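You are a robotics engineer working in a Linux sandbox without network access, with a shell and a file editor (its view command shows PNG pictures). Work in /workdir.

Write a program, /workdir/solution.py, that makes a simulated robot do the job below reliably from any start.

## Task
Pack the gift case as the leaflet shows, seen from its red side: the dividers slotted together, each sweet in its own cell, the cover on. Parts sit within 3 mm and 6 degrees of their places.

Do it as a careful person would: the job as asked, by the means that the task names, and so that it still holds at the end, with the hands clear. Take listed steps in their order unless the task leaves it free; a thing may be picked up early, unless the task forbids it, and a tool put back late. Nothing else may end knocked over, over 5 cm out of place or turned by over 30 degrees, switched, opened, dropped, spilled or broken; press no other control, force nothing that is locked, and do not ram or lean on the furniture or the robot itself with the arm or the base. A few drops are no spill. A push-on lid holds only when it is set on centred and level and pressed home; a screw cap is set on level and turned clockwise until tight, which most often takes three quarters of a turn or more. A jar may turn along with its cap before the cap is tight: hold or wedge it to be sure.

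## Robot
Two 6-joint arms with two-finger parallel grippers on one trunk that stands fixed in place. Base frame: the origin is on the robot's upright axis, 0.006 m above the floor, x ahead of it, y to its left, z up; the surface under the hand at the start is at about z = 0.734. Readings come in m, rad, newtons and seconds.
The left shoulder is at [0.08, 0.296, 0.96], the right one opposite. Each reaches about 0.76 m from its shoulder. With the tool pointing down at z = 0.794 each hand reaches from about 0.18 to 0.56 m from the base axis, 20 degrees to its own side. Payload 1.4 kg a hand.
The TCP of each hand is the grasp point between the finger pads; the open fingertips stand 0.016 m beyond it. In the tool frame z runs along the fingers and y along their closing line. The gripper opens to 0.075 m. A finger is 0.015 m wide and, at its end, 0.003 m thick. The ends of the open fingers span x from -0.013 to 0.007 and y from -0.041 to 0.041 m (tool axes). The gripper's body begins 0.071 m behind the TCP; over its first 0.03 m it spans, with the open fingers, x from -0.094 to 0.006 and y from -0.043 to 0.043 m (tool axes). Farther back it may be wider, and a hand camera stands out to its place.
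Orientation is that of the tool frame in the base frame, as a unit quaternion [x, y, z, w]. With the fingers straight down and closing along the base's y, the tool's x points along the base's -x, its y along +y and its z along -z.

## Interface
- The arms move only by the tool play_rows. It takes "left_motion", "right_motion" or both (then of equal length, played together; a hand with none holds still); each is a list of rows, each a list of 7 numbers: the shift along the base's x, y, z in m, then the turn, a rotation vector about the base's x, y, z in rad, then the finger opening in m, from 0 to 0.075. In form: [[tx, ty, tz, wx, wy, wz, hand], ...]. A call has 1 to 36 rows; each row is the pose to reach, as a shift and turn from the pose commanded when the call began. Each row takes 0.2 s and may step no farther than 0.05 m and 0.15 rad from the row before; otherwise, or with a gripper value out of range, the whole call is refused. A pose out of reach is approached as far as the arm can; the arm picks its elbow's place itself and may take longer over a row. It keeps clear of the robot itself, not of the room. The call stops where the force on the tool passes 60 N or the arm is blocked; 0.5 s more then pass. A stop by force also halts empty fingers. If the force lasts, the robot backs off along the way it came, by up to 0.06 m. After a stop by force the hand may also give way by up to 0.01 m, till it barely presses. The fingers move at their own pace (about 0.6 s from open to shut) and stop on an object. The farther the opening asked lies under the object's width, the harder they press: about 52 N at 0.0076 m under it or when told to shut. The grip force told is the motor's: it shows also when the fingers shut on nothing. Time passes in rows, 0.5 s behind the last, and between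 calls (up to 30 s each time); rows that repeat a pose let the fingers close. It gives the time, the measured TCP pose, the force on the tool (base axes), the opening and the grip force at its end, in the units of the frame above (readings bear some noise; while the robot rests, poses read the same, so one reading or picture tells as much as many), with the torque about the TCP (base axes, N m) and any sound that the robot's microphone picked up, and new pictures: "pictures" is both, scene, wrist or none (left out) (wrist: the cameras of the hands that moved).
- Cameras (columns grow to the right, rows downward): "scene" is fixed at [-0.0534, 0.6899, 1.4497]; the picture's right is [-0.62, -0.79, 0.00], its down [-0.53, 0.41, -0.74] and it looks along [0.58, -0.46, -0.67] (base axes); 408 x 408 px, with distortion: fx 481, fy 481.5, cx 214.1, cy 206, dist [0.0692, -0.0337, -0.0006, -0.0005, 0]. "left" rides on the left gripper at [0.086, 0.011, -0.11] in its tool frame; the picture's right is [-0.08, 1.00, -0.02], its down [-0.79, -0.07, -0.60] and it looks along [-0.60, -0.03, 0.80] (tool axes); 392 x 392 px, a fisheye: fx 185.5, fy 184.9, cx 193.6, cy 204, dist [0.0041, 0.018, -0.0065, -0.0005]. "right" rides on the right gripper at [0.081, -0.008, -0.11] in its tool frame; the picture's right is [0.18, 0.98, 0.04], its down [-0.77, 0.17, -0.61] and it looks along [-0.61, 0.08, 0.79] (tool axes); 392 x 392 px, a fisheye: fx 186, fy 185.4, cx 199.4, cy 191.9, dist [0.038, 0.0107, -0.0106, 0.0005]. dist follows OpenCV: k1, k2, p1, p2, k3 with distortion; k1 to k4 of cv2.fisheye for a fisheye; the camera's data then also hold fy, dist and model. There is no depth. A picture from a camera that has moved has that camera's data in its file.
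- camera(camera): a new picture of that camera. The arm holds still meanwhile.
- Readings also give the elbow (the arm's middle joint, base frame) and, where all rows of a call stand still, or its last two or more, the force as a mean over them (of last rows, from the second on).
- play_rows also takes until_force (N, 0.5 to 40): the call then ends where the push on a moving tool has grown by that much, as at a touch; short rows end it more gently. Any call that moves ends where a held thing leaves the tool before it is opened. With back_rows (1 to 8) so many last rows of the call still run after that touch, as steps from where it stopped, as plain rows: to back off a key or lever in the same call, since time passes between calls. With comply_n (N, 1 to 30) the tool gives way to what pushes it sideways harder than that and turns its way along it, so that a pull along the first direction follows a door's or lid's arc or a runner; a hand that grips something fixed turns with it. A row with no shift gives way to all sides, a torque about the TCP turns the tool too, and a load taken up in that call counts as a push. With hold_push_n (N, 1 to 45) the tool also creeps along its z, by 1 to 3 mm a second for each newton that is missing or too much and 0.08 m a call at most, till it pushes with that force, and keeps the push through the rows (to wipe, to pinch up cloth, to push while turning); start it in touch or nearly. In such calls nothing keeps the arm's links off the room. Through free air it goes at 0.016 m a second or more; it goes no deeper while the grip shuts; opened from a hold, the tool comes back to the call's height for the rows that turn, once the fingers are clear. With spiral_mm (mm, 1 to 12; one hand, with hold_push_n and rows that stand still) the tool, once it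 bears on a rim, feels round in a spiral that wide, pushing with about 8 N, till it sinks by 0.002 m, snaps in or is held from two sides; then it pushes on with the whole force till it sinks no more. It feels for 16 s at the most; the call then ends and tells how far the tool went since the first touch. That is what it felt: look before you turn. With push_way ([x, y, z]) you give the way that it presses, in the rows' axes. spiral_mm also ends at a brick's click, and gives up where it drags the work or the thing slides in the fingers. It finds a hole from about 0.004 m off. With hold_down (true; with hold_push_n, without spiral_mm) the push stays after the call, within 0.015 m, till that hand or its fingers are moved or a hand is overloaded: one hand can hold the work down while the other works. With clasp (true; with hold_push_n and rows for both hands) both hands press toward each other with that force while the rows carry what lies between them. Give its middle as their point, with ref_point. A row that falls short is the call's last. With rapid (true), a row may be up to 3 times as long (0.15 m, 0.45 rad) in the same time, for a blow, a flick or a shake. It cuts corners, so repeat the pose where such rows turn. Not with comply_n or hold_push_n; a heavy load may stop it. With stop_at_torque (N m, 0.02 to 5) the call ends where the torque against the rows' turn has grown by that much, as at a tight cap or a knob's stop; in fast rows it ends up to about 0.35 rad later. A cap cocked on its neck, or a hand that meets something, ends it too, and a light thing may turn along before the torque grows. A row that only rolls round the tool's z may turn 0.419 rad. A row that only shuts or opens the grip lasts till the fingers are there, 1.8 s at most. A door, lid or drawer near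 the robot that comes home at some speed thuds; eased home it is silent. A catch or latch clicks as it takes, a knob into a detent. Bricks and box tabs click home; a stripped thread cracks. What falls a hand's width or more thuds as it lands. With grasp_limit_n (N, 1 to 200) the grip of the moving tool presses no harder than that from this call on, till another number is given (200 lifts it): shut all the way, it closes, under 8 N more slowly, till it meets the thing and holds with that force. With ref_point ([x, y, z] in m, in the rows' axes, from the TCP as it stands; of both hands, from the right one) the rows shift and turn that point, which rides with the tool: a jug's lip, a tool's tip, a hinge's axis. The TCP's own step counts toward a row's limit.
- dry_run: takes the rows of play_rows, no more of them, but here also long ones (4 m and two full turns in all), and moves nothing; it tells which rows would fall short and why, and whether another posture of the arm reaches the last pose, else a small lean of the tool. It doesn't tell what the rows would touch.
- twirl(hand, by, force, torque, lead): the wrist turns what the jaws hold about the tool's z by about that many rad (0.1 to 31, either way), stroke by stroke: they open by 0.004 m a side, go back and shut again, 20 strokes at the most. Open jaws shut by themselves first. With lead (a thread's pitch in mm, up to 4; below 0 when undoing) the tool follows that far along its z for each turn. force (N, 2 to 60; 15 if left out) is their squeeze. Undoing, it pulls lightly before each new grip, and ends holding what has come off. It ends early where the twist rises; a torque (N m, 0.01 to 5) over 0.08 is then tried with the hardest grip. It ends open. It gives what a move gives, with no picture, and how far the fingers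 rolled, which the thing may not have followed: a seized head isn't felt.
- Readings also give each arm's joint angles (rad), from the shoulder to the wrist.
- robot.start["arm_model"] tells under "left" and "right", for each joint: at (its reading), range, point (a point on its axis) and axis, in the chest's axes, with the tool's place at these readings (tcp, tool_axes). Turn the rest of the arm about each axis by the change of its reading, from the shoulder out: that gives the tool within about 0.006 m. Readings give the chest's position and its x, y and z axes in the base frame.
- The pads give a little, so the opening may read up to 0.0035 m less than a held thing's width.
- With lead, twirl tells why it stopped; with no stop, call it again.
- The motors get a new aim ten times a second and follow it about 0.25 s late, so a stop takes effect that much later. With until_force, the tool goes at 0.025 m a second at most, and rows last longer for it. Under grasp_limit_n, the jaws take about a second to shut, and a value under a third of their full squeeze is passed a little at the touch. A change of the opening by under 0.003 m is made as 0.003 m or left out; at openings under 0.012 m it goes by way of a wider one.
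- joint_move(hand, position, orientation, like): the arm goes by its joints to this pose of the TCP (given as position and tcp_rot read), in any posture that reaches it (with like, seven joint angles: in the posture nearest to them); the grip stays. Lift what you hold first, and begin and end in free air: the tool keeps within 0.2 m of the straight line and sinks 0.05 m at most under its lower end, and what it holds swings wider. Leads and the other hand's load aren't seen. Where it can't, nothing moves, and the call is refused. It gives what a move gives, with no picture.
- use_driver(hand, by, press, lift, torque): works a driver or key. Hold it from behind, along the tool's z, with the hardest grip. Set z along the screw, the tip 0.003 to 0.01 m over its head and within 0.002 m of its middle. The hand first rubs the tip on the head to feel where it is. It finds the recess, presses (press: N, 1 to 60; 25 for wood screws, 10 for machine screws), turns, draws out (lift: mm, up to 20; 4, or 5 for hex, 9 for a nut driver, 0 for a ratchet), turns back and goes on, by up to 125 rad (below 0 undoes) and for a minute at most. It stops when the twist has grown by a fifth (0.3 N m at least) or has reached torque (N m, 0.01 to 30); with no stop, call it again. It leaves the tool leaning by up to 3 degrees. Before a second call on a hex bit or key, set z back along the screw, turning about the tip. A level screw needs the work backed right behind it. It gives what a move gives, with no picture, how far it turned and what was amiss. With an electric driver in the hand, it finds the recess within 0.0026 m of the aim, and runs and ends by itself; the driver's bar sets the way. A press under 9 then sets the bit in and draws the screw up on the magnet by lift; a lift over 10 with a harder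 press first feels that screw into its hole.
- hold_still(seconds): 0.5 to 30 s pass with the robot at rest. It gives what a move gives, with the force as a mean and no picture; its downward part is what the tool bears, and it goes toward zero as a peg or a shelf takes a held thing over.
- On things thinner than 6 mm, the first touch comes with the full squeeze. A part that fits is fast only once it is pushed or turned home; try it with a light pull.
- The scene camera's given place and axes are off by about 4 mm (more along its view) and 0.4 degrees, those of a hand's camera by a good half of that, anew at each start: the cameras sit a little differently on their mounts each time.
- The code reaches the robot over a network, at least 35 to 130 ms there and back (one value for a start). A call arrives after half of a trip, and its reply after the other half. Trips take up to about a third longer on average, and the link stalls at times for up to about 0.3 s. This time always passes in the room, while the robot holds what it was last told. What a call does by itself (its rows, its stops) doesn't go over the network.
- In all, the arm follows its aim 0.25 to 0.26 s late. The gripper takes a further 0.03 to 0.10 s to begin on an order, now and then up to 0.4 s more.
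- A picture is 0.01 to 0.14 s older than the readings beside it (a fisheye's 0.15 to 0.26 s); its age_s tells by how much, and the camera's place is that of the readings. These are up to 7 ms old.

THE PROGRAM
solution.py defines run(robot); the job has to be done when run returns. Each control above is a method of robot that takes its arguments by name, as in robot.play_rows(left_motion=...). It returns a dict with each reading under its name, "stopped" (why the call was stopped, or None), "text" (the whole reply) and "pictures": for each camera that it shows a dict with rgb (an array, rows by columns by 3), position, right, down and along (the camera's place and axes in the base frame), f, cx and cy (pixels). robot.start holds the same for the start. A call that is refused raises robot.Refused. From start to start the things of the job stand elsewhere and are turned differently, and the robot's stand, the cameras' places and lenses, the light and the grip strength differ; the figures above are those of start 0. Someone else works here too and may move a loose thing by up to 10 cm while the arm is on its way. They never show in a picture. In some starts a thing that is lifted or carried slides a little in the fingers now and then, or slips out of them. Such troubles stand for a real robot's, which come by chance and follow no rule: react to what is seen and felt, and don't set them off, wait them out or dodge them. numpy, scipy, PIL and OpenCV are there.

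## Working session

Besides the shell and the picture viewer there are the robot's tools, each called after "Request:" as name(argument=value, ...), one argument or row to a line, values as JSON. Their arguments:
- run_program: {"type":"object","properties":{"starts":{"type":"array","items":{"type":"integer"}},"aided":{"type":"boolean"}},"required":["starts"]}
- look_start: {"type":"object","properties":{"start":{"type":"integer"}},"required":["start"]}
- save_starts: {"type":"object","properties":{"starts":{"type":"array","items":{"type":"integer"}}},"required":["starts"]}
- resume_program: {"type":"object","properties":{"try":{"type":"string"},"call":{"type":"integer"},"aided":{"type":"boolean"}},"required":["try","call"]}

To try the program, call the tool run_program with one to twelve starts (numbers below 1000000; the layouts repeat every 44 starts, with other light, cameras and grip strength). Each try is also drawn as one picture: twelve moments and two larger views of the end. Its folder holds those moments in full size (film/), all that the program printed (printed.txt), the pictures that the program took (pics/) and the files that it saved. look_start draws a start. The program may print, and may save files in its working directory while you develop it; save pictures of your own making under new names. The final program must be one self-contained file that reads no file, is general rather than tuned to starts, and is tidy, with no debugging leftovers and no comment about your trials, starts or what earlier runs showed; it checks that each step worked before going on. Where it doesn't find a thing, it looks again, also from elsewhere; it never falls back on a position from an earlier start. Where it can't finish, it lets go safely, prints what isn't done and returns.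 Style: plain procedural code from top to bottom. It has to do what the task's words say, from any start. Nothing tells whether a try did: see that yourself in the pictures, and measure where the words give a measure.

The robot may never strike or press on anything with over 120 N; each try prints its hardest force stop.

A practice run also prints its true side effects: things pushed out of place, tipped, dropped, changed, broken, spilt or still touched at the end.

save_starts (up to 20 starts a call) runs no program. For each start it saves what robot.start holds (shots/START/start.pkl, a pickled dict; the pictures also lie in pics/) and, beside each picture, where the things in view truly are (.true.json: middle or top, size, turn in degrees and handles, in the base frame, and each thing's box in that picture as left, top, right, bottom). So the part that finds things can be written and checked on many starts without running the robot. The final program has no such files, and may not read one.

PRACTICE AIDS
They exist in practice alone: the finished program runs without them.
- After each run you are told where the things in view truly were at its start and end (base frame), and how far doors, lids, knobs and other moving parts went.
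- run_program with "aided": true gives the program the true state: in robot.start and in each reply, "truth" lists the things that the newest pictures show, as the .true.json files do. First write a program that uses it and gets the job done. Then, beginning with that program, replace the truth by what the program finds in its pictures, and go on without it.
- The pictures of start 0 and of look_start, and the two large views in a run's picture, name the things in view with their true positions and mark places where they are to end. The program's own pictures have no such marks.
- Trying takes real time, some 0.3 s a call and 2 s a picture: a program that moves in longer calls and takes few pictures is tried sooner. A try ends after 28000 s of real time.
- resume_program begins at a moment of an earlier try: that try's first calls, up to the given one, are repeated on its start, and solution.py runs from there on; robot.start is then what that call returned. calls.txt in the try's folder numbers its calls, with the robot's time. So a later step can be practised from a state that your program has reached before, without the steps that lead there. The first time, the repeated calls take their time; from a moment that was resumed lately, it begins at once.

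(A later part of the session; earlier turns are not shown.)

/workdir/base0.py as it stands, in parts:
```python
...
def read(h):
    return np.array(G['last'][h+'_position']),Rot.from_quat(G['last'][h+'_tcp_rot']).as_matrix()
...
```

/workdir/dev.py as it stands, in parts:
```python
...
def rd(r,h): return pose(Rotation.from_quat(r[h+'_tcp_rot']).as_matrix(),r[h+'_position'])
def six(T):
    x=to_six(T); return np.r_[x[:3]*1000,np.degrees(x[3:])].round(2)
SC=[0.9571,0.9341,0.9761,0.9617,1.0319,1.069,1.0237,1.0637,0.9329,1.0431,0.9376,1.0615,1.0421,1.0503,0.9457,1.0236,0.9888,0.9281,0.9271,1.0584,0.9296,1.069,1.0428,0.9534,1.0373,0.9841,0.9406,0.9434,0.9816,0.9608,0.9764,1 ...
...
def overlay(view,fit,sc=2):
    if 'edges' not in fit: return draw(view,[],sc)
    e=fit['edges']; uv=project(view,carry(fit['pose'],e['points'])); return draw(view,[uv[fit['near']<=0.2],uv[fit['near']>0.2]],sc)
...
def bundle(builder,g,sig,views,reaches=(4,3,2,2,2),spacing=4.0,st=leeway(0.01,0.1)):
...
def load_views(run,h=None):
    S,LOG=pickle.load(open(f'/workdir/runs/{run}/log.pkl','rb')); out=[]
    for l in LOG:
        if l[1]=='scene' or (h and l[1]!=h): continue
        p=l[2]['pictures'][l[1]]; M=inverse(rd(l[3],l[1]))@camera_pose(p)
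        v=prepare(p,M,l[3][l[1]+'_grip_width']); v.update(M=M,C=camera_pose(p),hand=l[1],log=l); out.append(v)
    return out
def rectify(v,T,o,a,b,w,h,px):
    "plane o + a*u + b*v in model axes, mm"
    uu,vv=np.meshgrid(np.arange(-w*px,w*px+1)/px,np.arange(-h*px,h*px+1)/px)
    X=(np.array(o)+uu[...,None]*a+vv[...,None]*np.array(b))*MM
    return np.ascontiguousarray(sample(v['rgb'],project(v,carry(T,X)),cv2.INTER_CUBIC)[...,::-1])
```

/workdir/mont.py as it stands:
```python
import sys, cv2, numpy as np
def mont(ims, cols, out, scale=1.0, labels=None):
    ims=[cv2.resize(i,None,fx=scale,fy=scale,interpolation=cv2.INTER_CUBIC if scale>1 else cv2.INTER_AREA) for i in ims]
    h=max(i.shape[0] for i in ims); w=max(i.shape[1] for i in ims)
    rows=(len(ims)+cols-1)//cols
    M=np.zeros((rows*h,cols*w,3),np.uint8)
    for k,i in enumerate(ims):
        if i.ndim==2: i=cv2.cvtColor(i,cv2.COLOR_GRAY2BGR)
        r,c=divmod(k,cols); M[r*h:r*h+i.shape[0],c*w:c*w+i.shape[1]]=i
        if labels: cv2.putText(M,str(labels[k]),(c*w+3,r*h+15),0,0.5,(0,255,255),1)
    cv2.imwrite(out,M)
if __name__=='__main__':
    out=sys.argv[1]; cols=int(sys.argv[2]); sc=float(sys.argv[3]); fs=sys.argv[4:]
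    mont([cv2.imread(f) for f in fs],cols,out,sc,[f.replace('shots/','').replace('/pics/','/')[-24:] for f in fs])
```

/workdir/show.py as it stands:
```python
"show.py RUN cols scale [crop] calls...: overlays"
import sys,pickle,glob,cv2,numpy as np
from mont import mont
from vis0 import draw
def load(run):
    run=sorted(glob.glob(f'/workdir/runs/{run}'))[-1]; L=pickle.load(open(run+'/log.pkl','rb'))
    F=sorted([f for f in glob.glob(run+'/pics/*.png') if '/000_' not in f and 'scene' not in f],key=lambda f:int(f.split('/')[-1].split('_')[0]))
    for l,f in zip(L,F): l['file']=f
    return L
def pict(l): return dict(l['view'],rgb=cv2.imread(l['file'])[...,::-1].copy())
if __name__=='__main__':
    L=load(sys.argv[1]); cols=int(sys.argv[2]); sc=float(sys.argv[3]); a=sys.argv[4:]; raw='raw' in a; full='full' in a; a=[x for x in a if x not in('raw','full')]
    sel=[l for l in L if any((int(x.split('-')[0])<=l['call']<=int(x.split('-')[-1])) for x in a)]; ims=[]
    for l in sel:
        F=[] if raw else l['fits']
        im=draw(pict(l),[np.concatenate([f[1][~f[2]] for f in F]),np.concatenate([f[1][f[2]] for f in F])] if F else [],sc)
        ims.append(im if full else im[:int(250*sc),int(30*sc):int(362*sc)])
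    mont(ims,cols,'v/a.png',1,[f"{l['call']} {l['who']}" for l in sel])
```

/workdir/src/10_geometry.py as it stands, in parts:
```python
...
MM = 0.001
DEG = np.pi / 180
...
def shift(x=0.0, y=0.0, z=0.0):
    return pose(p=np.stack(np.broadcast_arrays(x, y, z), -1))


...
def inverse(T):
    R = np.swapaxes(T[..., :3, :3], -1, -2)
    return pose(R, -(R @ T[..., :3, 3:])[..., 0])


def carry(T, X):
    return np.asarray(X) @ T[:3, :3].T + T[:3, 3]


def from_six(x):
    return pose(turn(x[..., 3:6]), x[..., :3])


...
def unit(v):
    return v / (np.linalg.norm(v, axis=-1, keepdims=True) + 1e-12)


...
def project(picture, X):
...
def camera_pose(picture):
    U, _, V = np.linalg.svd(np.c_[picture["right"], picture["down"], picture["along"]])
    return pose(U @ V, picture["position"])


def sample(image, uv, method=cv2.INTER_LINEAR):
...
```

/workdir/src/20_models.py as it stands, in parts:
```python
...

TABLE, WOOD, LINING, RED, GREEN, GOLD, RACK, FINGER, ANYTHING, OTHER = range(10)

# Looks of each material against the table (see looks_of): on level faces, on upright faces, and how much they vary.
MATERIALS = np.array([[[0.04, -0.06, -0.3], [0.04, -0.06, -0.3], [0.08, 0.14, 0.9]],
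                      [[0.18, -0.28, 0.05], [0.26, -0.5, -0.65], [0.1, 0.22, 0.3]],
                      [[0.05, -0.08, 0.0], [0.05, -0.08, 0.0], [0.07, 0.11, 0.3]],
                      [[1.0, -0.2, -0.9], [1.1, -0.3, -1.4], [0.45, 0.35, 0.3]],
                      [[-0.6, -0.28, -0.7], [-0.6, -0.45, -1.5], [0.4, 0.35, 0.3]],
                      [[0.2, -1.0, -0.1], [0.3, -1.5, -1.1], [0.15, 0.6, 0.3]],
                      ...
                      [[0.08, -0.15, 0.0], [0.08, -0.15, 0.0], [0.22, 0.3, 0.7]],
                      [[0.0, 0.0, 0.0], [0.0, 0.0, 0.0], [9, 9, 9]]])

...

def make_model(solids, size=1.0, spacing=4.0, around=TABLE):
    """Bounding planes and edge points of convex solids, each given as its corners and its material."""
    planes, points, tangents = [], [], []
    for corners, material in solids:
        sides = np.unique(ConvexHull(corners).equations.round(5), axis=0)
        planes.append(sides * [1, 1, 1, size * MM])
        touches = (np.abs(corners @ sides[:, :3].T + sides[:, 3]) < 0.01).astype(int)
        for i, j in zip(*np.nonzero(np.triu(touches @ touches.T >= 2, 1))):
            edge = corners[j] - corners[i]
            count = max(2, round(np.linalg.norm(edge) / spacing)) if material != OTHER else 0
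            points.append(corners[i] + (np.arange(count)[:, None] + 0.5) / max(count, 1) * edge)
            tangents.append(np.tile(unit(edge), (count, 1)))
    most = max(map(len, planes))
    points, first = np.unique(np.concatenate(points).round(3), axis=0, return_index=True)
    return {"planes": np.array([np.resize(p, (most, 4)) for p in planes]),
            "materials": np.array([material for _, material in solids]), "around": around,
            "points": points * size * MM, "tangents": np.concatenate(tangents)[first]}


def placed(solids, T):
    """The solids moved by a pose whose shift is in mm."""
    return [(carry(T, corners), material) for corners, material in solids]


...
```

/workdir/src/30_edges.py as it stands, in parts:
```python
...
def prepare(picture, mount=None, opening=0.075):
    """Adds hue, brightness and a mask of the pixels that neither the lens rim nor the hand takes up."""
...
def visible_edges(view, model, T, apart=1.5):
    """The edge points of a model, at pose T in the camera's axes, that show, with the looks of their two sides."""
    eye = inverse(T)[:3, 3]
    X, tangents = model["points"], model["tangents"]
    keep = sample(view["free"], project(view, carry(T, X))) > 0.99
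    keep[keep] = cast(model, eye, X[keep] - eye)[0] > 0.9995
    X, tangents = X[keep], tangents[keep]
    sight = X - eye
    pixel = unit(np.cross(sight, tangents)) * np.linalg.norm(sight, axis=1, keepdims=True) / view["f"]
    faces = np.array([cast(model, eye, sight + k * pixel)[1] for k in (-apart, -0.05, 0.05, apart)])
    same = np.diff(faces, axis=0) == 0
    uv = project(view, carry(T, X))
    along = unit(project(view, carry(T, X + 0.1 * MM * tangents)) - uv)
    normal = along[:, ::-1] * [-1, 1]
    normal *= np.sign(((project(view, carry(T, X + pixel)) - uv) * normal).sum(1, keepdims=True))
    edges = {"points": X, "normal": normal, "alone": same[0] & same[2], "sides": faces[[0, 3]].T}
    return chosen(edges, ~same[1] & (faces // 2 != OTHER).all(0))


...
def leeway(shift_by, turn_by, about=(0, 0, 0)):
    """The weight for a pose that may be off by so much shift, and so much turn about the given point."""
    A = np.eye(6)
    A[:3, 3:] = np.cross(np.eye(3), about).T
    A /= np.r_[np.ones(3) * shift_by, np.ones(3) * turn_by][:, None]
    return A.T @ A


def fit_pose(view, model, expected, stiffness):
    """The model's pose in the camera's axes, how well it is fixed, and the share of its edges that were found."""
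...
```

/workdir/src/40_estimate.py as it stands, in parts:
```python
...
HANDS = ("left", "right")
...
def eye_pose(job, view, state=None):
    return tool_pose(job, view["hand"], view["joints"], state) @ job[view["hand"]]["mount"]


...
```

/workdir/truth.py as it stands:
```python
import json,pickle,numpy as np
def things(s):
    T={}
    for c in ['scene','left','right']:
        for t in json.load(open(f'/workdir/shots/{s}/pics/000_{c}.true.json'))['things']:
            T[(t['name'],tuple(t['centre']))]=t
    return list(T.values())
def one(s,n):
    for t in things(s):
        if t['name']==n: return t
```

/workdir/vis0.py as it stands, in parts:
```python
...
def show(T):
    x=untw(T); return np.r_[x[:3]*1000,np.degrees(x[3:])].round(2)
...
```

View /workdir/v/a.png

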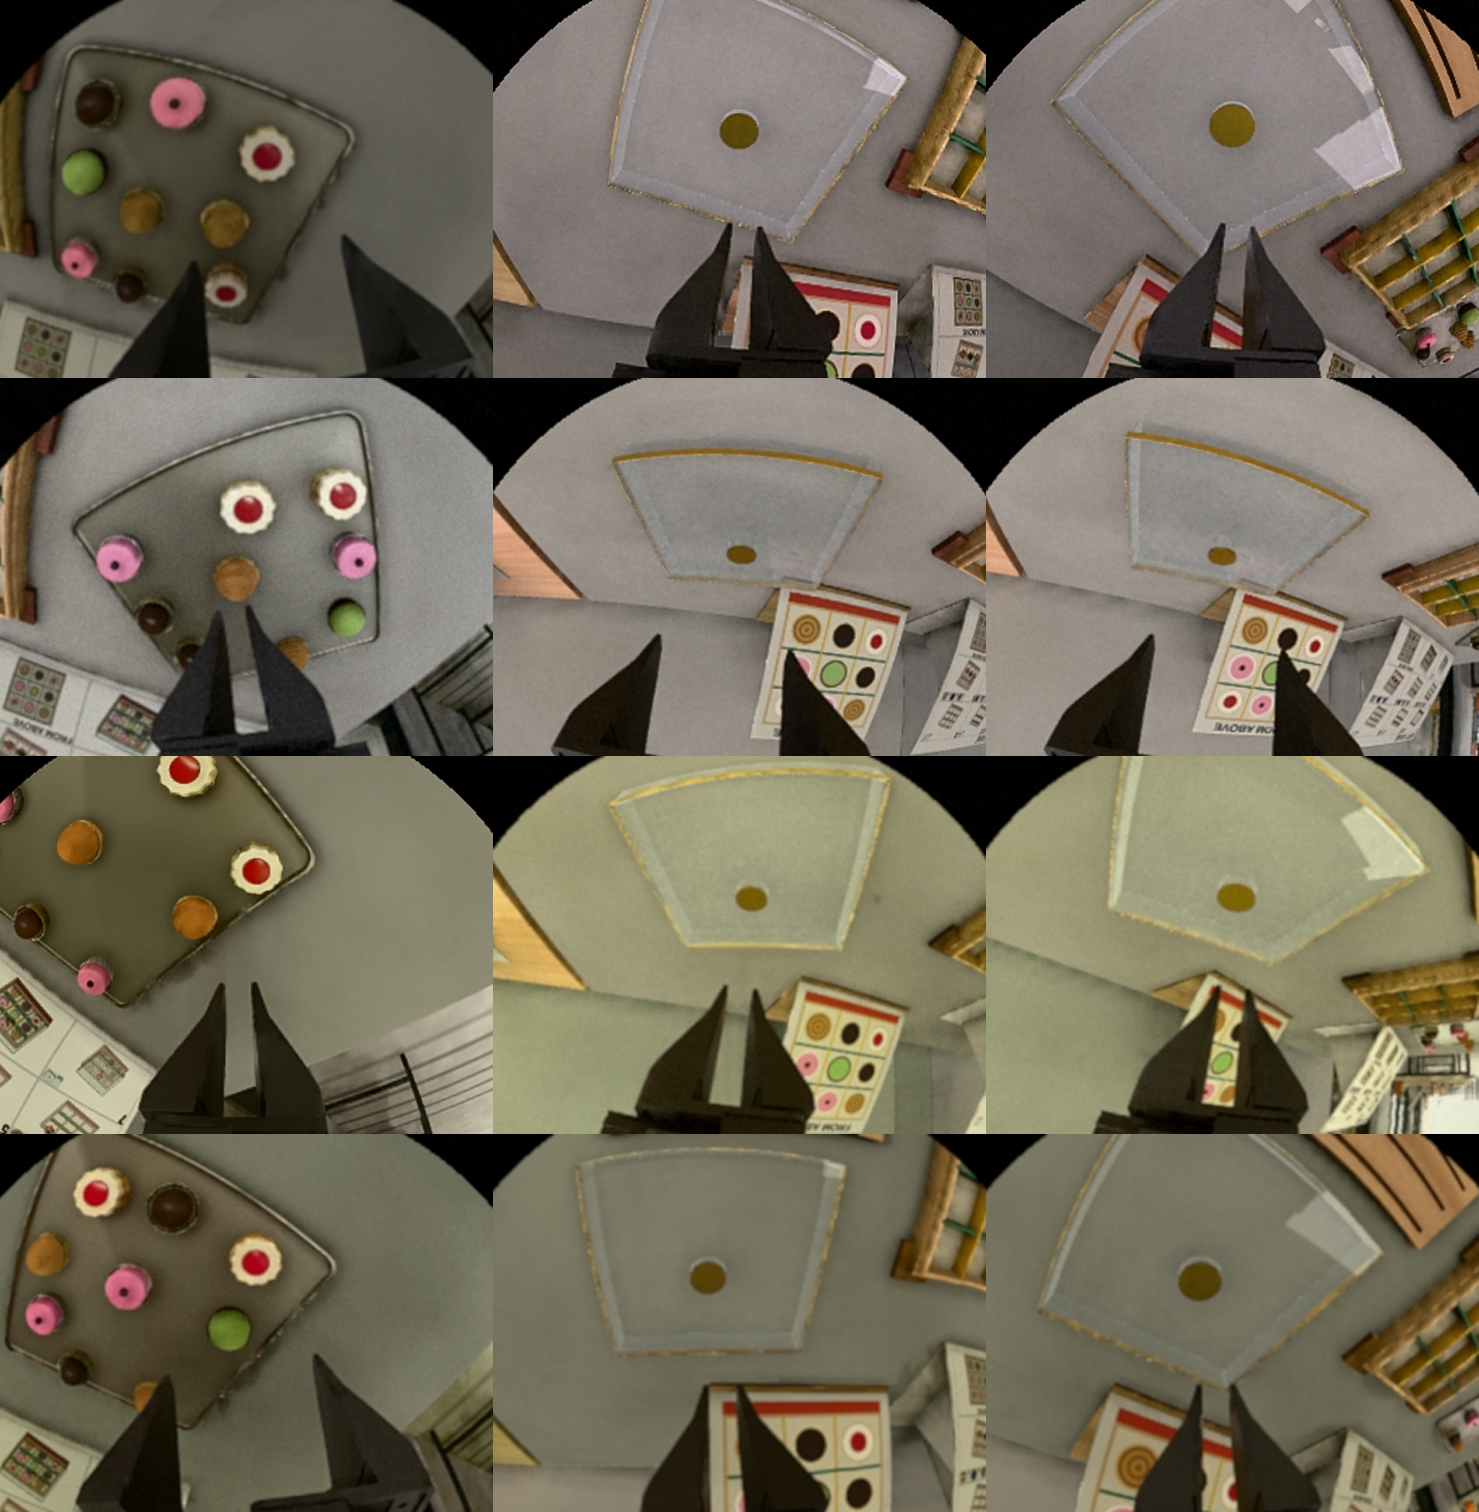

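```bash
cd /workdir && cat > t1.py <<'EOF'
from dev import *
import show
names=['beehive sweet','punch cake','jam biscuit','rum ball','marzipan dome']
C={n:[] for n in names}
for s in (24,7,36,20):
    for l in show.load(f'011_start{s}'):
        v=None; E=eye_pose(l['job'],l['view'])
        for t in TR.things(s):
            if t['name'] in names:
                X=carry(inverse(E),t['centre']); d=np.linalg.norm(X)
                if d>0.3: continue
                v=v or prepare(show.pict(l),l['job'][l['view']['hand']]['mount'],l['job'][l['view']['hand']]['width']); uv=project(v,X)
                r=0.03/d*185
                if sample(v['free'],uv+r*np.array([[0,0],[.7,0],[-.7,0],[0,.7],[0,-.7]])).min()<1: continue
                el=np.degrees(np.arcsin((E[2,3]-t['centre'][2])/d))
                w=unit(np.array(t['centre'])-E[:3,3]); a=unit(np.cross(w,[0,0,1])); b=np.cross(w,a)
                C[t['name']].append((el,d,s,rectify(v,inverse(E),np.array(t['centre'])/MM,a,b,30,30,2.4)))
ims=[];lab=[]
for n in names:
    for e in (85,72,60,50,40,30,20,10):
        c=min(C[n],key=lambda c:abs(c[0]-e)/5+c[1]*20); C[n]=[x for x in C[n] if x is not c]; ims.append(c[3]); lab.append(f'{c[2]} {c[0]:.0f} {c[1]:.2f}')
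mont(ims,8,'v/a.png',1,lab)
EOF
python3 t1.py
```

```text
(no output)
```

View /workdir/v/a.png

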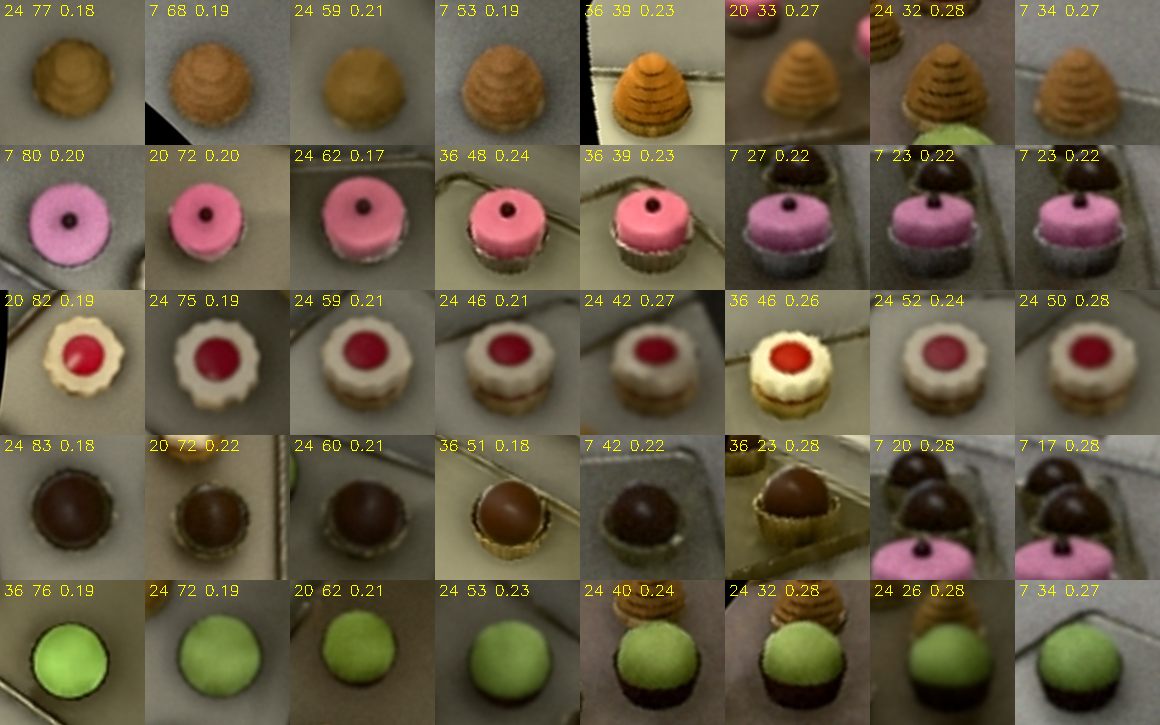

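```bash
cd /workdir && python3 -c "
import json; t=json.load(open('shots/3/pics/000_left.true.json'))['things']; print(t[0]); print([x['name'] for x in t])" && cat > t1.py <<'EOF'
from dev import *
import json
names=['beehive sweet','punch cake','jam biscuit','rum ball','marzipan dome']
D={n:[] for n in names+['tray','cream']}
for s in range(46):
    st=pickle.load(open(f'shots/{s}/start.pkl','rb'))
    for h in HANDS:
        p=st['pictures'][h]; v=prepare(p,inverse(rd(st,h))@camera_pose(p))
        for t in json.load(open(f'shots/{s}/pics/000_{h}.true.json'))['things']:
            if t['name'] not in names: continue
            b=t.get('box') or t.get('box_px'); l,tp,r,bt=[int(round(x)) for x in b]
            if r-l<16 or v['free'][max(tp,0):bt,max(l,0):r].min()<1 or l<3 or tp<3: continue
            c=np.array([(l+r)/2,(tp+bt)/2]); a=np.arange(24)*np.pi/12; ring=np.c_[np.cos(a)*(r-l)/2,np.sin(a)*(bt-tp)/2]
            inner=sample(v['looks'],c+np.r_[0.15*ring,0.3*ring,0.45*ring])
            x=np.median(inner,0)
            if 'jam' in t['name']:
                x=np.median(inner[np.argsort(-inner[:,0])[:20]],0); D['cream'].append(np.r_[np.median(sample(v['looks'],c+0.68*ring),0),s])
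            D[t['name']].append(np.r_[x,s]); D['tray'].append(np.r_[np.median(sample(v['looks'],c+1.2*ring),0),s])
for n in D:
    A=np.array(D[n]); print(n,len(A),len(set(A[:,3])),'\n',np.percentile(A[:,:3],[0,5,50,95,100],axis=0).T.round(2))
pickle.dump(D,open('v/looks.pkl','wb'))
im=np.full((600,1200,3),255,np.uint8)
for n,c in zip(D,[(0,140,255),(255,0,255),(0,0,255),(0,0,0),(0,180,0),(160,160,160),(200,200,0)]):
    for x in D[n]:
        cv2.circle(im,(int(150+x[0]*220),int(100-x[1]*300)),2,c,-1); cv2.circle(im,(int(750+x[0]*220),int(170-x[2]*200)),2,c,-1)
cv2.imwrite('v/a.png',im)
EOF
python3 t1.py
```

```text
{'name': 'green divider', 'centre': [0.315, -0.249, 0.752], 'size': [0.163, 0.003, 0.019], 'yaw': -82.0, 'tilt': 0, 'foot_top_z': [0.742, 0.761]}
['green divider', 'gold divider', 'green divider', 'gold divider', 'beehive sweet', 'punch cake', 'jam biscuit', 'rum ball', 'marzipan dome', 'punch cake', 'jam biscuit', 'rum ball', 'beehive sweet', 'clear cover', 'divider rack', 'sweets tray']Traceback (most recent call last):
  File "/workdir/t1.py", line 11, in <module>
    b=t.get('box') or t.get('box_px'); l,tp,r,bt=[int(round(x)) for x in b]
                                                                         ^
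TypeError: 'NoneType' object is not iterable
```

```bash
cd /workdir && python3 -c "
import json; j=json.load(open('shots/3/pics/000_left.true.json')); print(j.keys()); print({k:str(v)[:600] for k,v in j.items() if k!='things'}); print([x for x in j['things'] if len(x)>6][:2])"
```

```text
dict_keys(['time_s', 'things'])
{'time_s': '0.0'}
[{'name': 'gold divider', 'centre': [0.373, -0.241, 0.751], 'size': [0.158, 0.003, 0.019], 'yaw': -82.0, 'tilt': 0, 'foot_top_z': [0.742, 0.761], 'box': [-39, 161, -26, 170]}, {'name': 'green divider', 'centre': [0.344, -0.245, 0.752], 'size': [0.163, 0.003, 0.019], 'yaw': -82.0, 'tilt': 0, 'foot_top_z': [0.742, 0.761], 'box': [-38, 153, -30, 159]}]
```

```bash
cd /workdir && cat > t1.py <<'EOF'
from dev import *
import json
from scipy.optimize import minimize
names=['beehive sweet','punch cake','jam biscuit','rum ball','marzipan dome']
G=np.array([[.45,-.8,-.2],[.55,.25,.1],[1.4,.3,-.9],[.45,-.3,-1.3],[-.3,-.7,0]]); Z=np.array([0,6,10,3,3])*MM
D={n:[] for n in names+['tray','cream']}; rng=np.random.default_rng(0); FIX={}
for s in range(46):
    st=pickle.load(open(f'shots/{s}/start.pkl','rb')); TT=[t for t in TR.things(s) if t['name'] in names]
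    if len(TT)<5: continue
    K=[names.index(t['name']) for t in TT]; P=np.array([t['centre'] for t in TT]); P[:,2]+=Z[K]
    for h in HANDS:
        p=st['pictures'][h]; C=camera_pose(p); v=prepare(p,inverse(rd(st,h))@C)
        if sample(v['free'],project(v,carry(inverse(C),P))).sum()<5: continue
        def score(x,b):
            T=from_six(x)@inverse(C); uv=project(v,np.einsum('nij,kj->nki',T[:,:3,:3],P)+T[:,None,:3,3])
            return sum(sample(b[k],uv[:,i]) for i,k in enumerate(K))
        maps=[(np.exp(-0.5*(((v['looks']-g)/[.3 if k==2 else .18,.3,.45])**2).sum(2))*v['free']).astype(np.float32) for k,g in enumerate(G)]
        x=np.zeros((1,6)); sg=np.array([.006,.006,.006,.05,.04,.05])
        for bl,f in [(5,1),(4,.4),(4,.2),(4,.1),(4,.05)]:
            b=[cv2.GaussianBlur(m,(0,0),bl) for m in maps]; x=x[rng.integers(len(x),size=3000)]+rng.normal(size=(3000,6))*sg*f; sc=score(x,b)-0.03*((x/sg)**2).sum(1); x=x[np.argsort(-sc)[:5]]
        if sc.max()<2.2: continue
        T=from_six(x[0])@inverse(C); FIX[s,h]=inverse(T)
        for t,X in zip(TT,carry(T,P)):
            c=project(v,X); r=0.0179*SC[s%44]/np.linalg.norm(X)*185; a=np.arange(24)*np.pi/12; ring=np.c_[np.cos(a),np.sin(a)]*r
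            if r<7 or sample(v['free'],c+ring*1.2).min()<1: continue
            inner=sample(v['looks'],c+np.r_[0.15*ring,0.3*ring,0.5*ring]); m=np.median(inner,0)
            if 'jam' in t['name']:
                m=np.median(inner[np.argsort(-inner[:,0])[:20]],0); D['cream'].append(np.r_[np.median(sample(v['looks'],c+0.75*ring),0),s])
            D[t['name']].append(np.r_[m,s]); D['tray'].append(np.r_[np.median(sample(v['looks'],c+1.35*ring),0),s])
for n in D:
    A=np.array(D[n]); print(n,len(A),len(set(A[:,3])),*np.percentile(A[:,:3],[0,5,50,95,100],axis=0).T.round(2))
pickle.dump((D,FIX),open('v/looks.pkl','wb'))
im=np.full((620,1200,3),255,np.uint8)
for n,c in zip(D,[(0,140,255),(255,0,255),(0,0,255),(0,0,0),(0,180,0),(160,160,160),(200,200,0)]):
    for x in D[n]:
        cv2.circle(im,(int(150+x[0]*200),int(180-x[1]*250)),2,c,-1); cv2.circle(im,(int(750+x[0]*200),int(170-x[2]*200)),2,c,-1)
cv2.imwrite('v/a.png',im)
EOF
python3 t1.py
```

```text
beehive sweet 24 16 [0.26 0.27 0.34 0.44 0.53] [-1.41 -1.35 -0.69 -0.47 -0.43] [-0.79 -0.65 -0.37 -0.18 -0.09]
punch cake 26 17 [0.41 0.41 0.5  0.57 0.58] [0.12 0.13 0.24 0.34 0.35] [-0.09 -0.06  0.1   0.29  0.33]
jam biscuit 28 19 [1.09 1.2  1.6  2.25 2.36] [-0.57 -0.39  0.35  0.7   0.73] [-1.47 -1.42 -0.94 -0.7  -0.67]
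rum ball 23 16 [0.24 0.28 0.36 0.48 0.49] [-0.63 -0.57 -0.31 -0.05 -0.02] [-1.66 -1.61 -1.3  -1.15 -1.07]
marzipan dome 16 15 [-0.28 -0.27 -0.21 -0.16 -0.14] [-0.71 -0.7  -0.54 -0.41 -0.4 ] [-0.27 -0.27 -0.09  0.11  0.18]
tray 117 21 [-0.    0.01  0.05  0.14  0.17] [-0.46 -0.28 -0.09 -0.04 -0.02] [-1.03 -0.77 -0.5  -0.21 -0.09]
cream 28 19 [-0.01  0.01  0.07  0.1   0.1 ] [-0.14 -0.09 -0.06 -0.01  0.02] [0.02 0.09 0.29 0.41 0.47]
```

View /workdir/v/a.png

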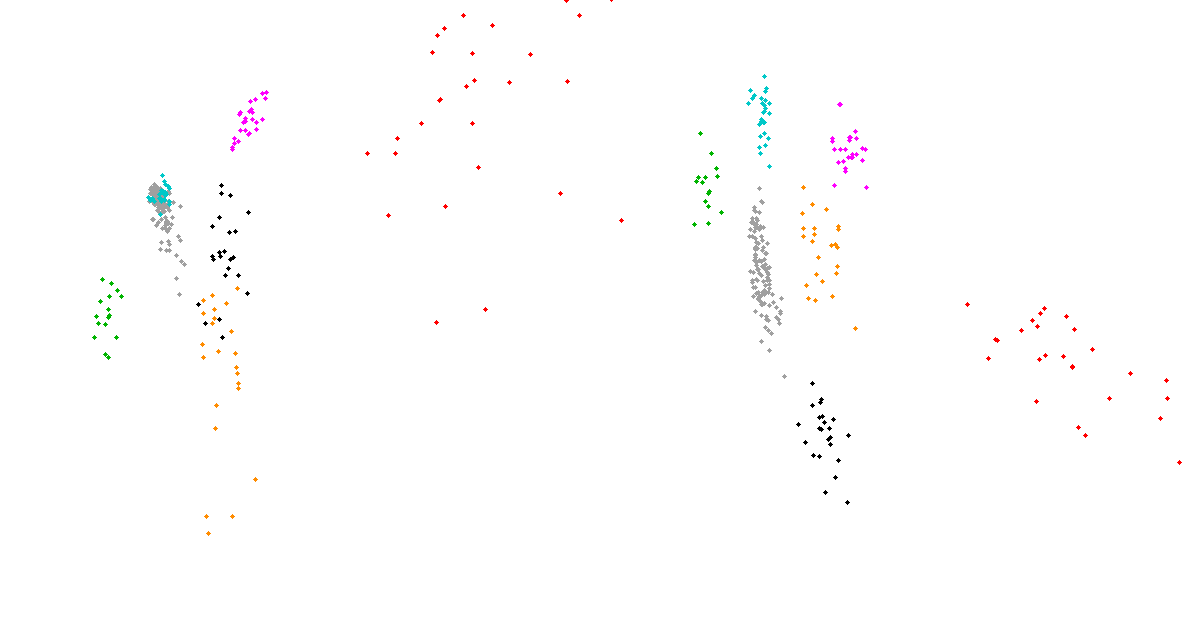

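```bash
cd /workdir && python3 - <<'EOF'
s=open('src/20_models.py').read()
s=s.replace("TABLE, WOOD, LINING, RED, GREEN, GOLD, RACK, FINGER, ANYTHING, OTHER = range(10)",
"TABLE, WOOD, LINING, RED, GREEN, GOLD, RACK, FINGER, ANYTHING, OTHER = range(10)\nBEEHIVE, PUNCH, JAM, RUM, MARZIPAN, BISCUIT, SEAL, BAND = range(10, 18)")
s=s.replace("""[0.0, 0.0, 0.0], [9, 9, 9]]])""","""[0.0, 0.0, 0.0], [9, 9, 9]],
                      [[0.37, -0.8, -0.35], [0.37, -0.8, -0.35], [0.12, 0.4, 0.45]],
                      [[0.5, 0.22, 0.05], [0.5, 0.22, 0.05], [0.17, 0.2, 0.45]],
                      [[1.6, 0.3, -0.95], [1.6, 0.3, -0.95], [0.6, 0.5, 0.35]],
                      [[0.37, -0.3, -1.3], [0.37, -0.3, -1.3], [0.17, 0.3, 0.3]],
                      [[-0.22, -0.55, -0.1], [-0.22, -0.55, -0.1], [0.1, 0.28, 0.45]],
                      [[0.08, -0.12, 0.3], [0.08, -0.12, 0.3], [0.2, 0.2, 0.3]],
                      [[0.17, -1.2, -0.65], [0.17, -1.2, -0.65], [0.1, 0.6, 0.3]],
                      [[0.13, -0.6, -0.2], [0.13, -0.6, -0.2], [0.12, 0.5, 0.5]]])""")
s=s.replace('''def make_model(''','''def lathe(profile, sides=16):
    """Corners of the round solid with this profile of radii and heights."""
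    angles = np.arange(sides) * 2 * np.pi / sides
    return np.array([[r * np.cos(a), r * np.sin(a), z] for r, z in profile for a in angles])


def make_model(''')
s=s.replace("count = max(2, round(np.linalg.norm(edge) / spacing)) if material != OTHER else 0","count = int(np.linalg.norm(edge) / spacing) + 1 if material not in (ANYTHING, OTHER) else 0")
open('src/20_models.py','w').write(s)
s=open('src/30_edges.py').read()
s=s.replace("    same = np.diff(faces, axis=0) == 0\n","    same = (np.diff(MATERIALS[np.divmod(faces, 2)], axis=0) == 0).all(2)\n")
open('src/30_edges.py','w').write(s)
EOF
cat > t2.py <<'EOF'
from dev import *
import dev,show
names=['beehive sweet','punch cake','jam biscuit','rum ball','marzipan dome']
def ball(r,zc,h,a0): return [(r*np.cos(a),zc+h*np.sin(a)) for a in np.radians(a0)]
def sweets(g):
    return [[(lathe([(g[0],0),(g[1],7),(g[2],15),(g[3],23),(3.5,29.5)]),BEEHIVE)],
            [(lathe([(g[4],5),(g[4],g[5]-2),(g[4]-2,g[5])]),PUNCH),(lathe([(14.5,0),(17,g[6])]),ANYTHING)],
            [(lathe([(g[7],5),(g[7],g[8]+0.02)]),JAM),(lathe([(g[9],g[8]-3),(g[9],g[8])]),BISCUIT),(lathe([(g[9]-.02,0),(g[9]-.02,g[8]-3)]),ANYTHING)],
            [(lathe(ball(g[10],29.1-g[11],g[11],[-20,0,20,40,60,80])),RUM),(lathe([(14.5,0),(17,g[12])]),ANYTHING)],
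            [(lathe(ball(g[13],28.1-g[14],g[14],[-25,0,20,40,60,80])),MARZIPAN),(lathe([(14.5,0),(17,g[15])]),ANYTHING)]]
g=[16.5,16,13,9, 15.7,22.5,11, 9,22,16.5, 14.3,14.3,11, 15.7,14,10.5]
views=[]; LAY={}
for s in (24,7,36,20):
    TT=[t for t in TR.things(s) if t['name'] in names]; O=shift(*np.mean([t['centre'][:2] for t in TT],0),np.mean([t['foot_top_z'][0] for t in TT]))
    LAY[SC[s]]=[(names.index(t['name']),shift(*((t['centre'][:2]-O[:2,3])/MM/SC[s]))) for t in TT]
mm0=make_model
dev.make_model=lambda S,size,spacing: mm0(sum([placed(S[k],T) for k,T in LAY[size]],[]),size,spacing,ANYTHING)
for s in (24,7,36,20):
    TT=[t for t in TR.things(s) if t['name'] in names]; O=shift(*np.mean([t['centre'][:2] for t in TT],0),np.mean([t['foot_top_z'][0] for t in TT]))
    m=dev.make_model(sweets(g),SC[s],4)
    for l in show.load(f'011_start{s}'):
        E=eye_pose(l['job'],l['view']); T=inverse(E)@O; a=l['job'][l['view']['hand']]
        if np.linalg.norm(T[:3,3])>0.27 or l['call']<16 or any(np.linalg.norm(T-V[1])<0.15 for V in views): continue
        v=prepare(show.pict(l),a['mount'],a['width']); f=fit_pose(v,m,T,leeway(3*MM,0.5*DEG)); print(s,l['call'],round(f['share'],2),len(f.get('near',[])),six(inverse(T)@f['pose']))
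        if f['share']>0.6 and len(f['near'])>150: views.append([v,f['pose'],SC[s],T,f])
g=bundle(sweets,g,[1.5]*16,views,reaches=(3,2,2,2),st=leeway(4*MM,0.4*DEG))
mont([overlay(V[0],V[4],2)[:520] for V in views[::max(1,len(views)//4)][:4]],2,'v/a.png',1,['']*4)
EOF
time python3 t2.py
```

```text
24 21 0.0 0 [0. 0. 0. 0. 0. 0.]
24 175 0.76 315 [-2.35  0.16 -2.32  0.35  1.3  -0.55]
24 177 0.73 342 [-1.47 -0.74 -3.3  -0.23  0.57 -0.3 ]
24 179 0.78 348 [ 0.23 -1.3  -3.09 -0.65  0.01 -0.7 ]
24 181 0.71 360 [-0.43 -1.94 -2.14 -0.56  0.44 -0.27]
24 183 0.65 222 [ 0.45 -1.02 -1.54 -0.23  0.56 -0.28]
24 185 0.63 193 [ 0.19 -0.17 -1.54 -0.36  1.26 -0.27]
7 21 0.0 0 [0. 0. 0. 0. 0. 0.]
7 44 0.0 0 [0. 0. 0. 0. 0. 0.]
7 52 0.0 0 [0. 0. 0. 0. 0. 0.]
7 70 0.0 0 [0. 0. 0. 0. 0. 0.]
7 83 0.0 0 [0. 0. 0. 0. 0. 0.]
7 94 0.0 0 [0. 0. 0. 0. 0. 0.]
7 104 0.0 0 [0. 0. 0. 0. 0. 0.]
7 115 0.0 0 [0. 0. 0. 0. 0. 0.]
7 127 0.0 0 [0. 0. 0. 0. 0. 0.]
7 137 0.0 0 [0. 0. 0. 0. 0. 0.]
7 150 0.0 0 [0. 0. 0. 0. 0. 0.]
7 159 0.0 0 [0. 0. 0. 0. 0. 0.]
7 170 0.0 0 [0. 0. 0. 0. 0. 0.]
7 191 0.0 0 [0. 0. 0. 0. 0. 0.]
7 293 0.77 294 [-3.96  3.09 -6.12  0.31 -0.14  0.81]
7 295 0.78 335 [-2.17  2.68 -6.11  0.4   0.67  0.68]
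7 297 0.73 180 [-1.84  3.48 -5.35  0.38  0.67  0.91]
7 299 0.74 198 [-2.03  3.22 -4.61 -0.13  1.55  0.17]
7 301 0.8 246 [-2.04  1.75 -4.73 -0.58  1.4   0.59]
36 21 0.0 0 [0. 0. 0. 0. 0. 0.]
36 46 0.0 0 [0. 0. 0. 0. 0. 0.]
36 56 0.0 0 [0. 0. 0. 0. 0. 0.]
36 65 0.0 0 [0. 0. 0. 0. 0. 0.]
36 76 0.0 0 [0. 0. 0. 0. 0. 0.]
36 85 0.0 0 [0. 0. 0. 0. 0. 0.]
36 94 0.0 0 [0. 0. 0. 0. 0. 0.]
36 104 0.0 0 [0. 0. 0. 0. 0. 0.]
36 118 0.0 0 [0. 0. 0. 0. 0. 0.]
36 130 0.0 0 [0. 0. 0. 0. 0. 0.]
36 141 0.0 0 [0. 0. 0. 0. 0. 0.]
36 151 0.0 0 [0. 0. 0. 0. 0. 0.]
36 160 0.0 0 [0. 0. 0. 0. 0. 0.]
36 171 0.0 0 [0. 0. 0. 0. 0. 0.]
36 181 0.0 0 [0. 0. 0. 0. 0. 0.]
36 192 0.0 0 [0. 0. 0. 0. 0. 0.]
36 202 0.0 0 [0. 0. 0. 0. 0. 0.]
36 212 0.0 0 [0. 0. 0. 0. 0. 0.]
36 224 0.0 0 [0. 0. 0. 0. 0. 0.]
36 284 0.73 241 [-0.85  0.55 -5.73  0.46  0.4   0.31]
36 288 0.76 315 [-2.47 -0.75 -4.7   0.19 -0.04  0.7 ]
36 290 0.72 116 [-0.37 -0.94 -3.93  0.03  0.49  0.33]
36 292 0.67 150 [ 0.58 -0.39 -4.52 -0.06 -0.31  0.1 ]
20 21 0.0 0 [0. 0. 0. 0. 0. 0.]
20 232 0.85 330 [ 2.34  2.55 -2.73 -0.15 -0.89 -0.69]
20 234 0.66 349 [ 1.96  3.23 -1.74  0.59 -0.14 -0.14]
20 240 0.7 136 [ 3.31  2.47  0.18  0.58 -0.22 -0.44]
20 242 0.82 166 [ 3.5   3.26 -0.29  0.45  0.01 -0.55]
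[16.28 17.24 14.55 10.06 15.57 24.09 11.    9.14 21.63 16.22 13.34 14.59 11.   16.21 12.9  10.5 ] 0.326 sd [0.14 0.1  0.15 0.24 0.09 0.34 1.5  0.09 0.31 0.07 0.09 0.6  1.5  0.09 0.48 1.5 ]
real	0m21.242s
user	0m31.709s
sys	0m2.252s
```

View /workdir/v/a.png

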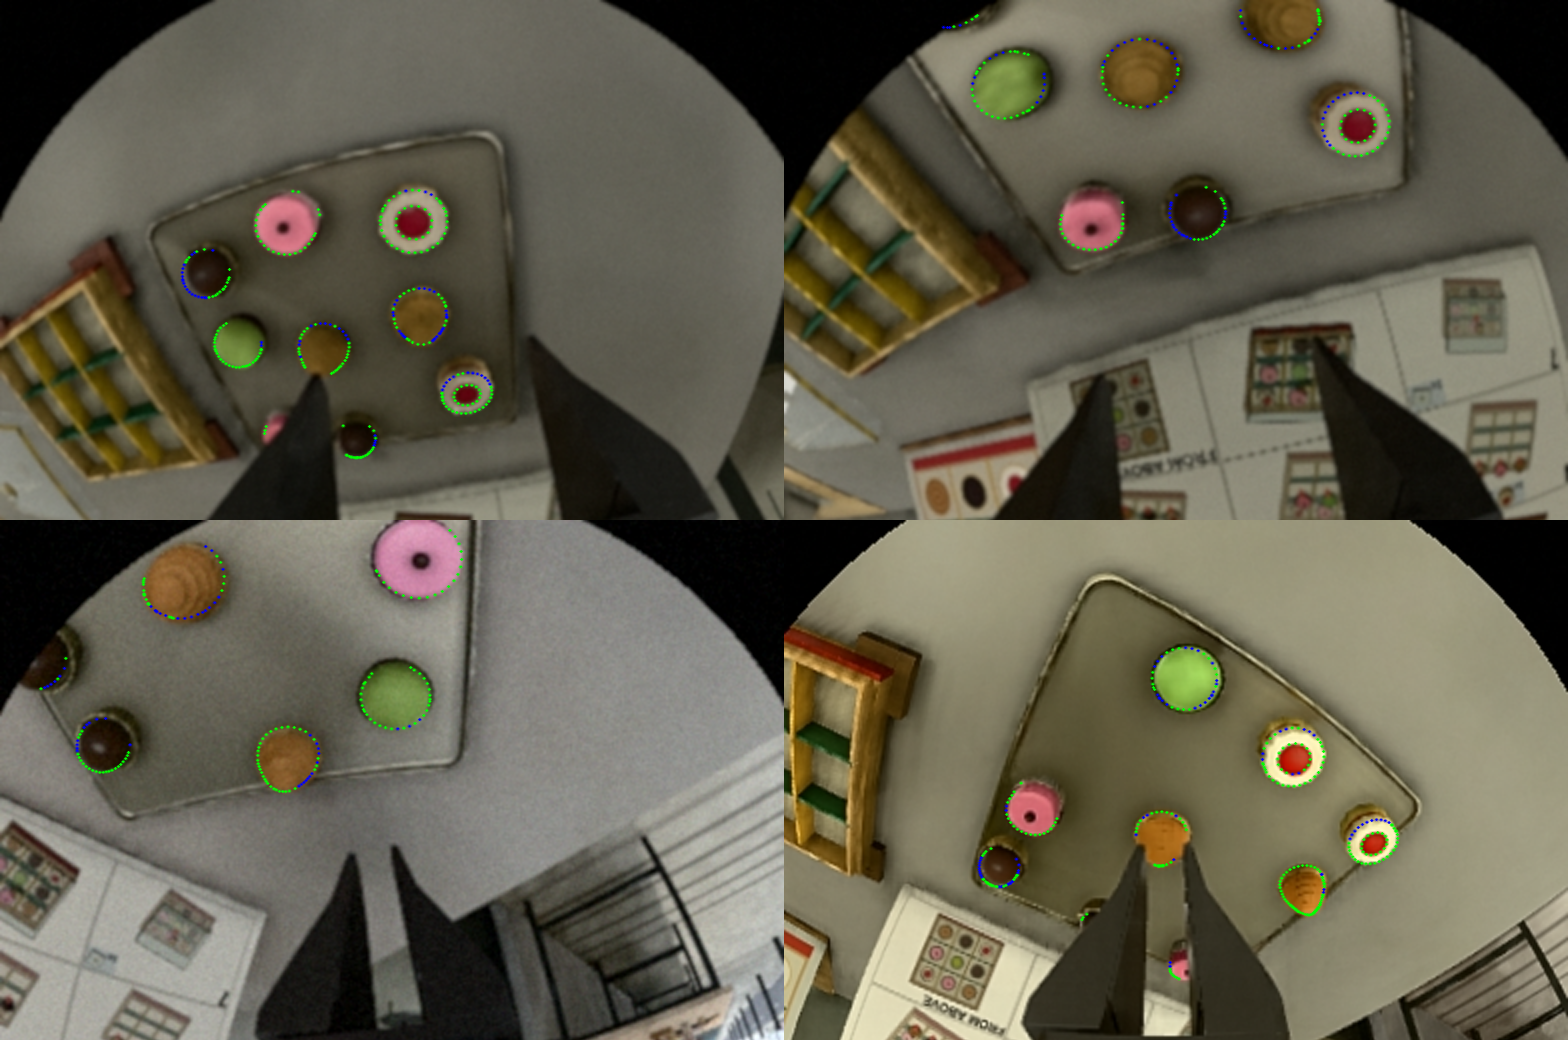

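```bash
cd /workdir && cat > t1.py <<'EOF'
from dev import *
V=load_views('006_start24'); t=TR.one(24,'clear cover'); print(t); ims=[]
for v in V[6:10]:
    E=v['C']; c=np.array(t['centre'])+[0,0,0.005]; w=unit(c-E[:3,3]); a=unit(np.cross(w,[0,0,1])); b=np.cross(w,a); print(np.degrees(np.arcsin(w[2])),np.linalg.norm(c-E[:3,3]))
    im=rectify(v,inverse(E),c/MM,a,b,130,70,3).astype(float); m=np.median(im); ims.append(np.clip((im-m)*2+128,0,255).astype(np.uint8))
mont(ims,2,'v/a.png',1,['']*4)
EOF
python3 t1.py
```

```text
{'name': 'clear cover', 'centre': [0.517, -0.342, 0.767], 'size': [0.191, 0.191, 0.049], 'yaw': 160.0, 'tilt': 0, 'foot_top_z': [0.742, 0.791], 'box': [71, 108, 175, 216]}
-40.845149205733286 0.10259673484083202
-15.175327914675211 0.18298254015069307
-48.32639416396433 0.18769800212042748
-48.05933634578461 0.18364228815825612
```

View /workdir/v/a.png

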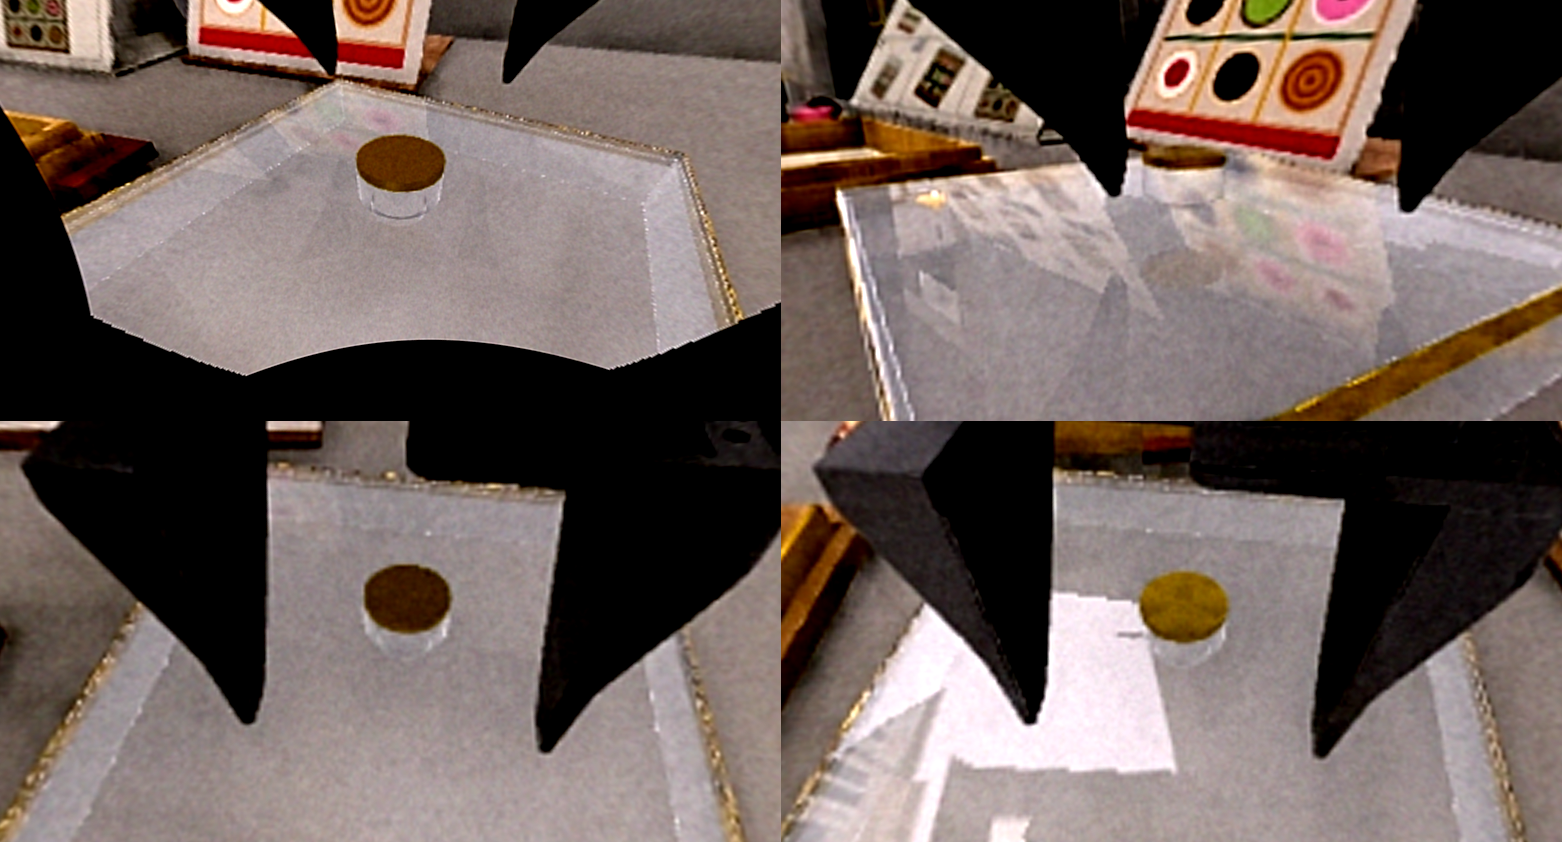

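```bash
cd /workdir && cat > t1.py <<'EOF'
from dev import *
import show
ims=[]
L=show.load('012_start20')
for k in (0,1,2,4): ims.append(cv2.imread(L[k]['file'])[:300])
for s in (24,7,36,20):
    L=show.load(f'012_start{s}'); ims.append(cv2.imread(L[3]['file'])[:300])
mont(ims,4,'v/a.png',1,['']*8)
EOF
python3 t1.py
```

```text
(no output)
```

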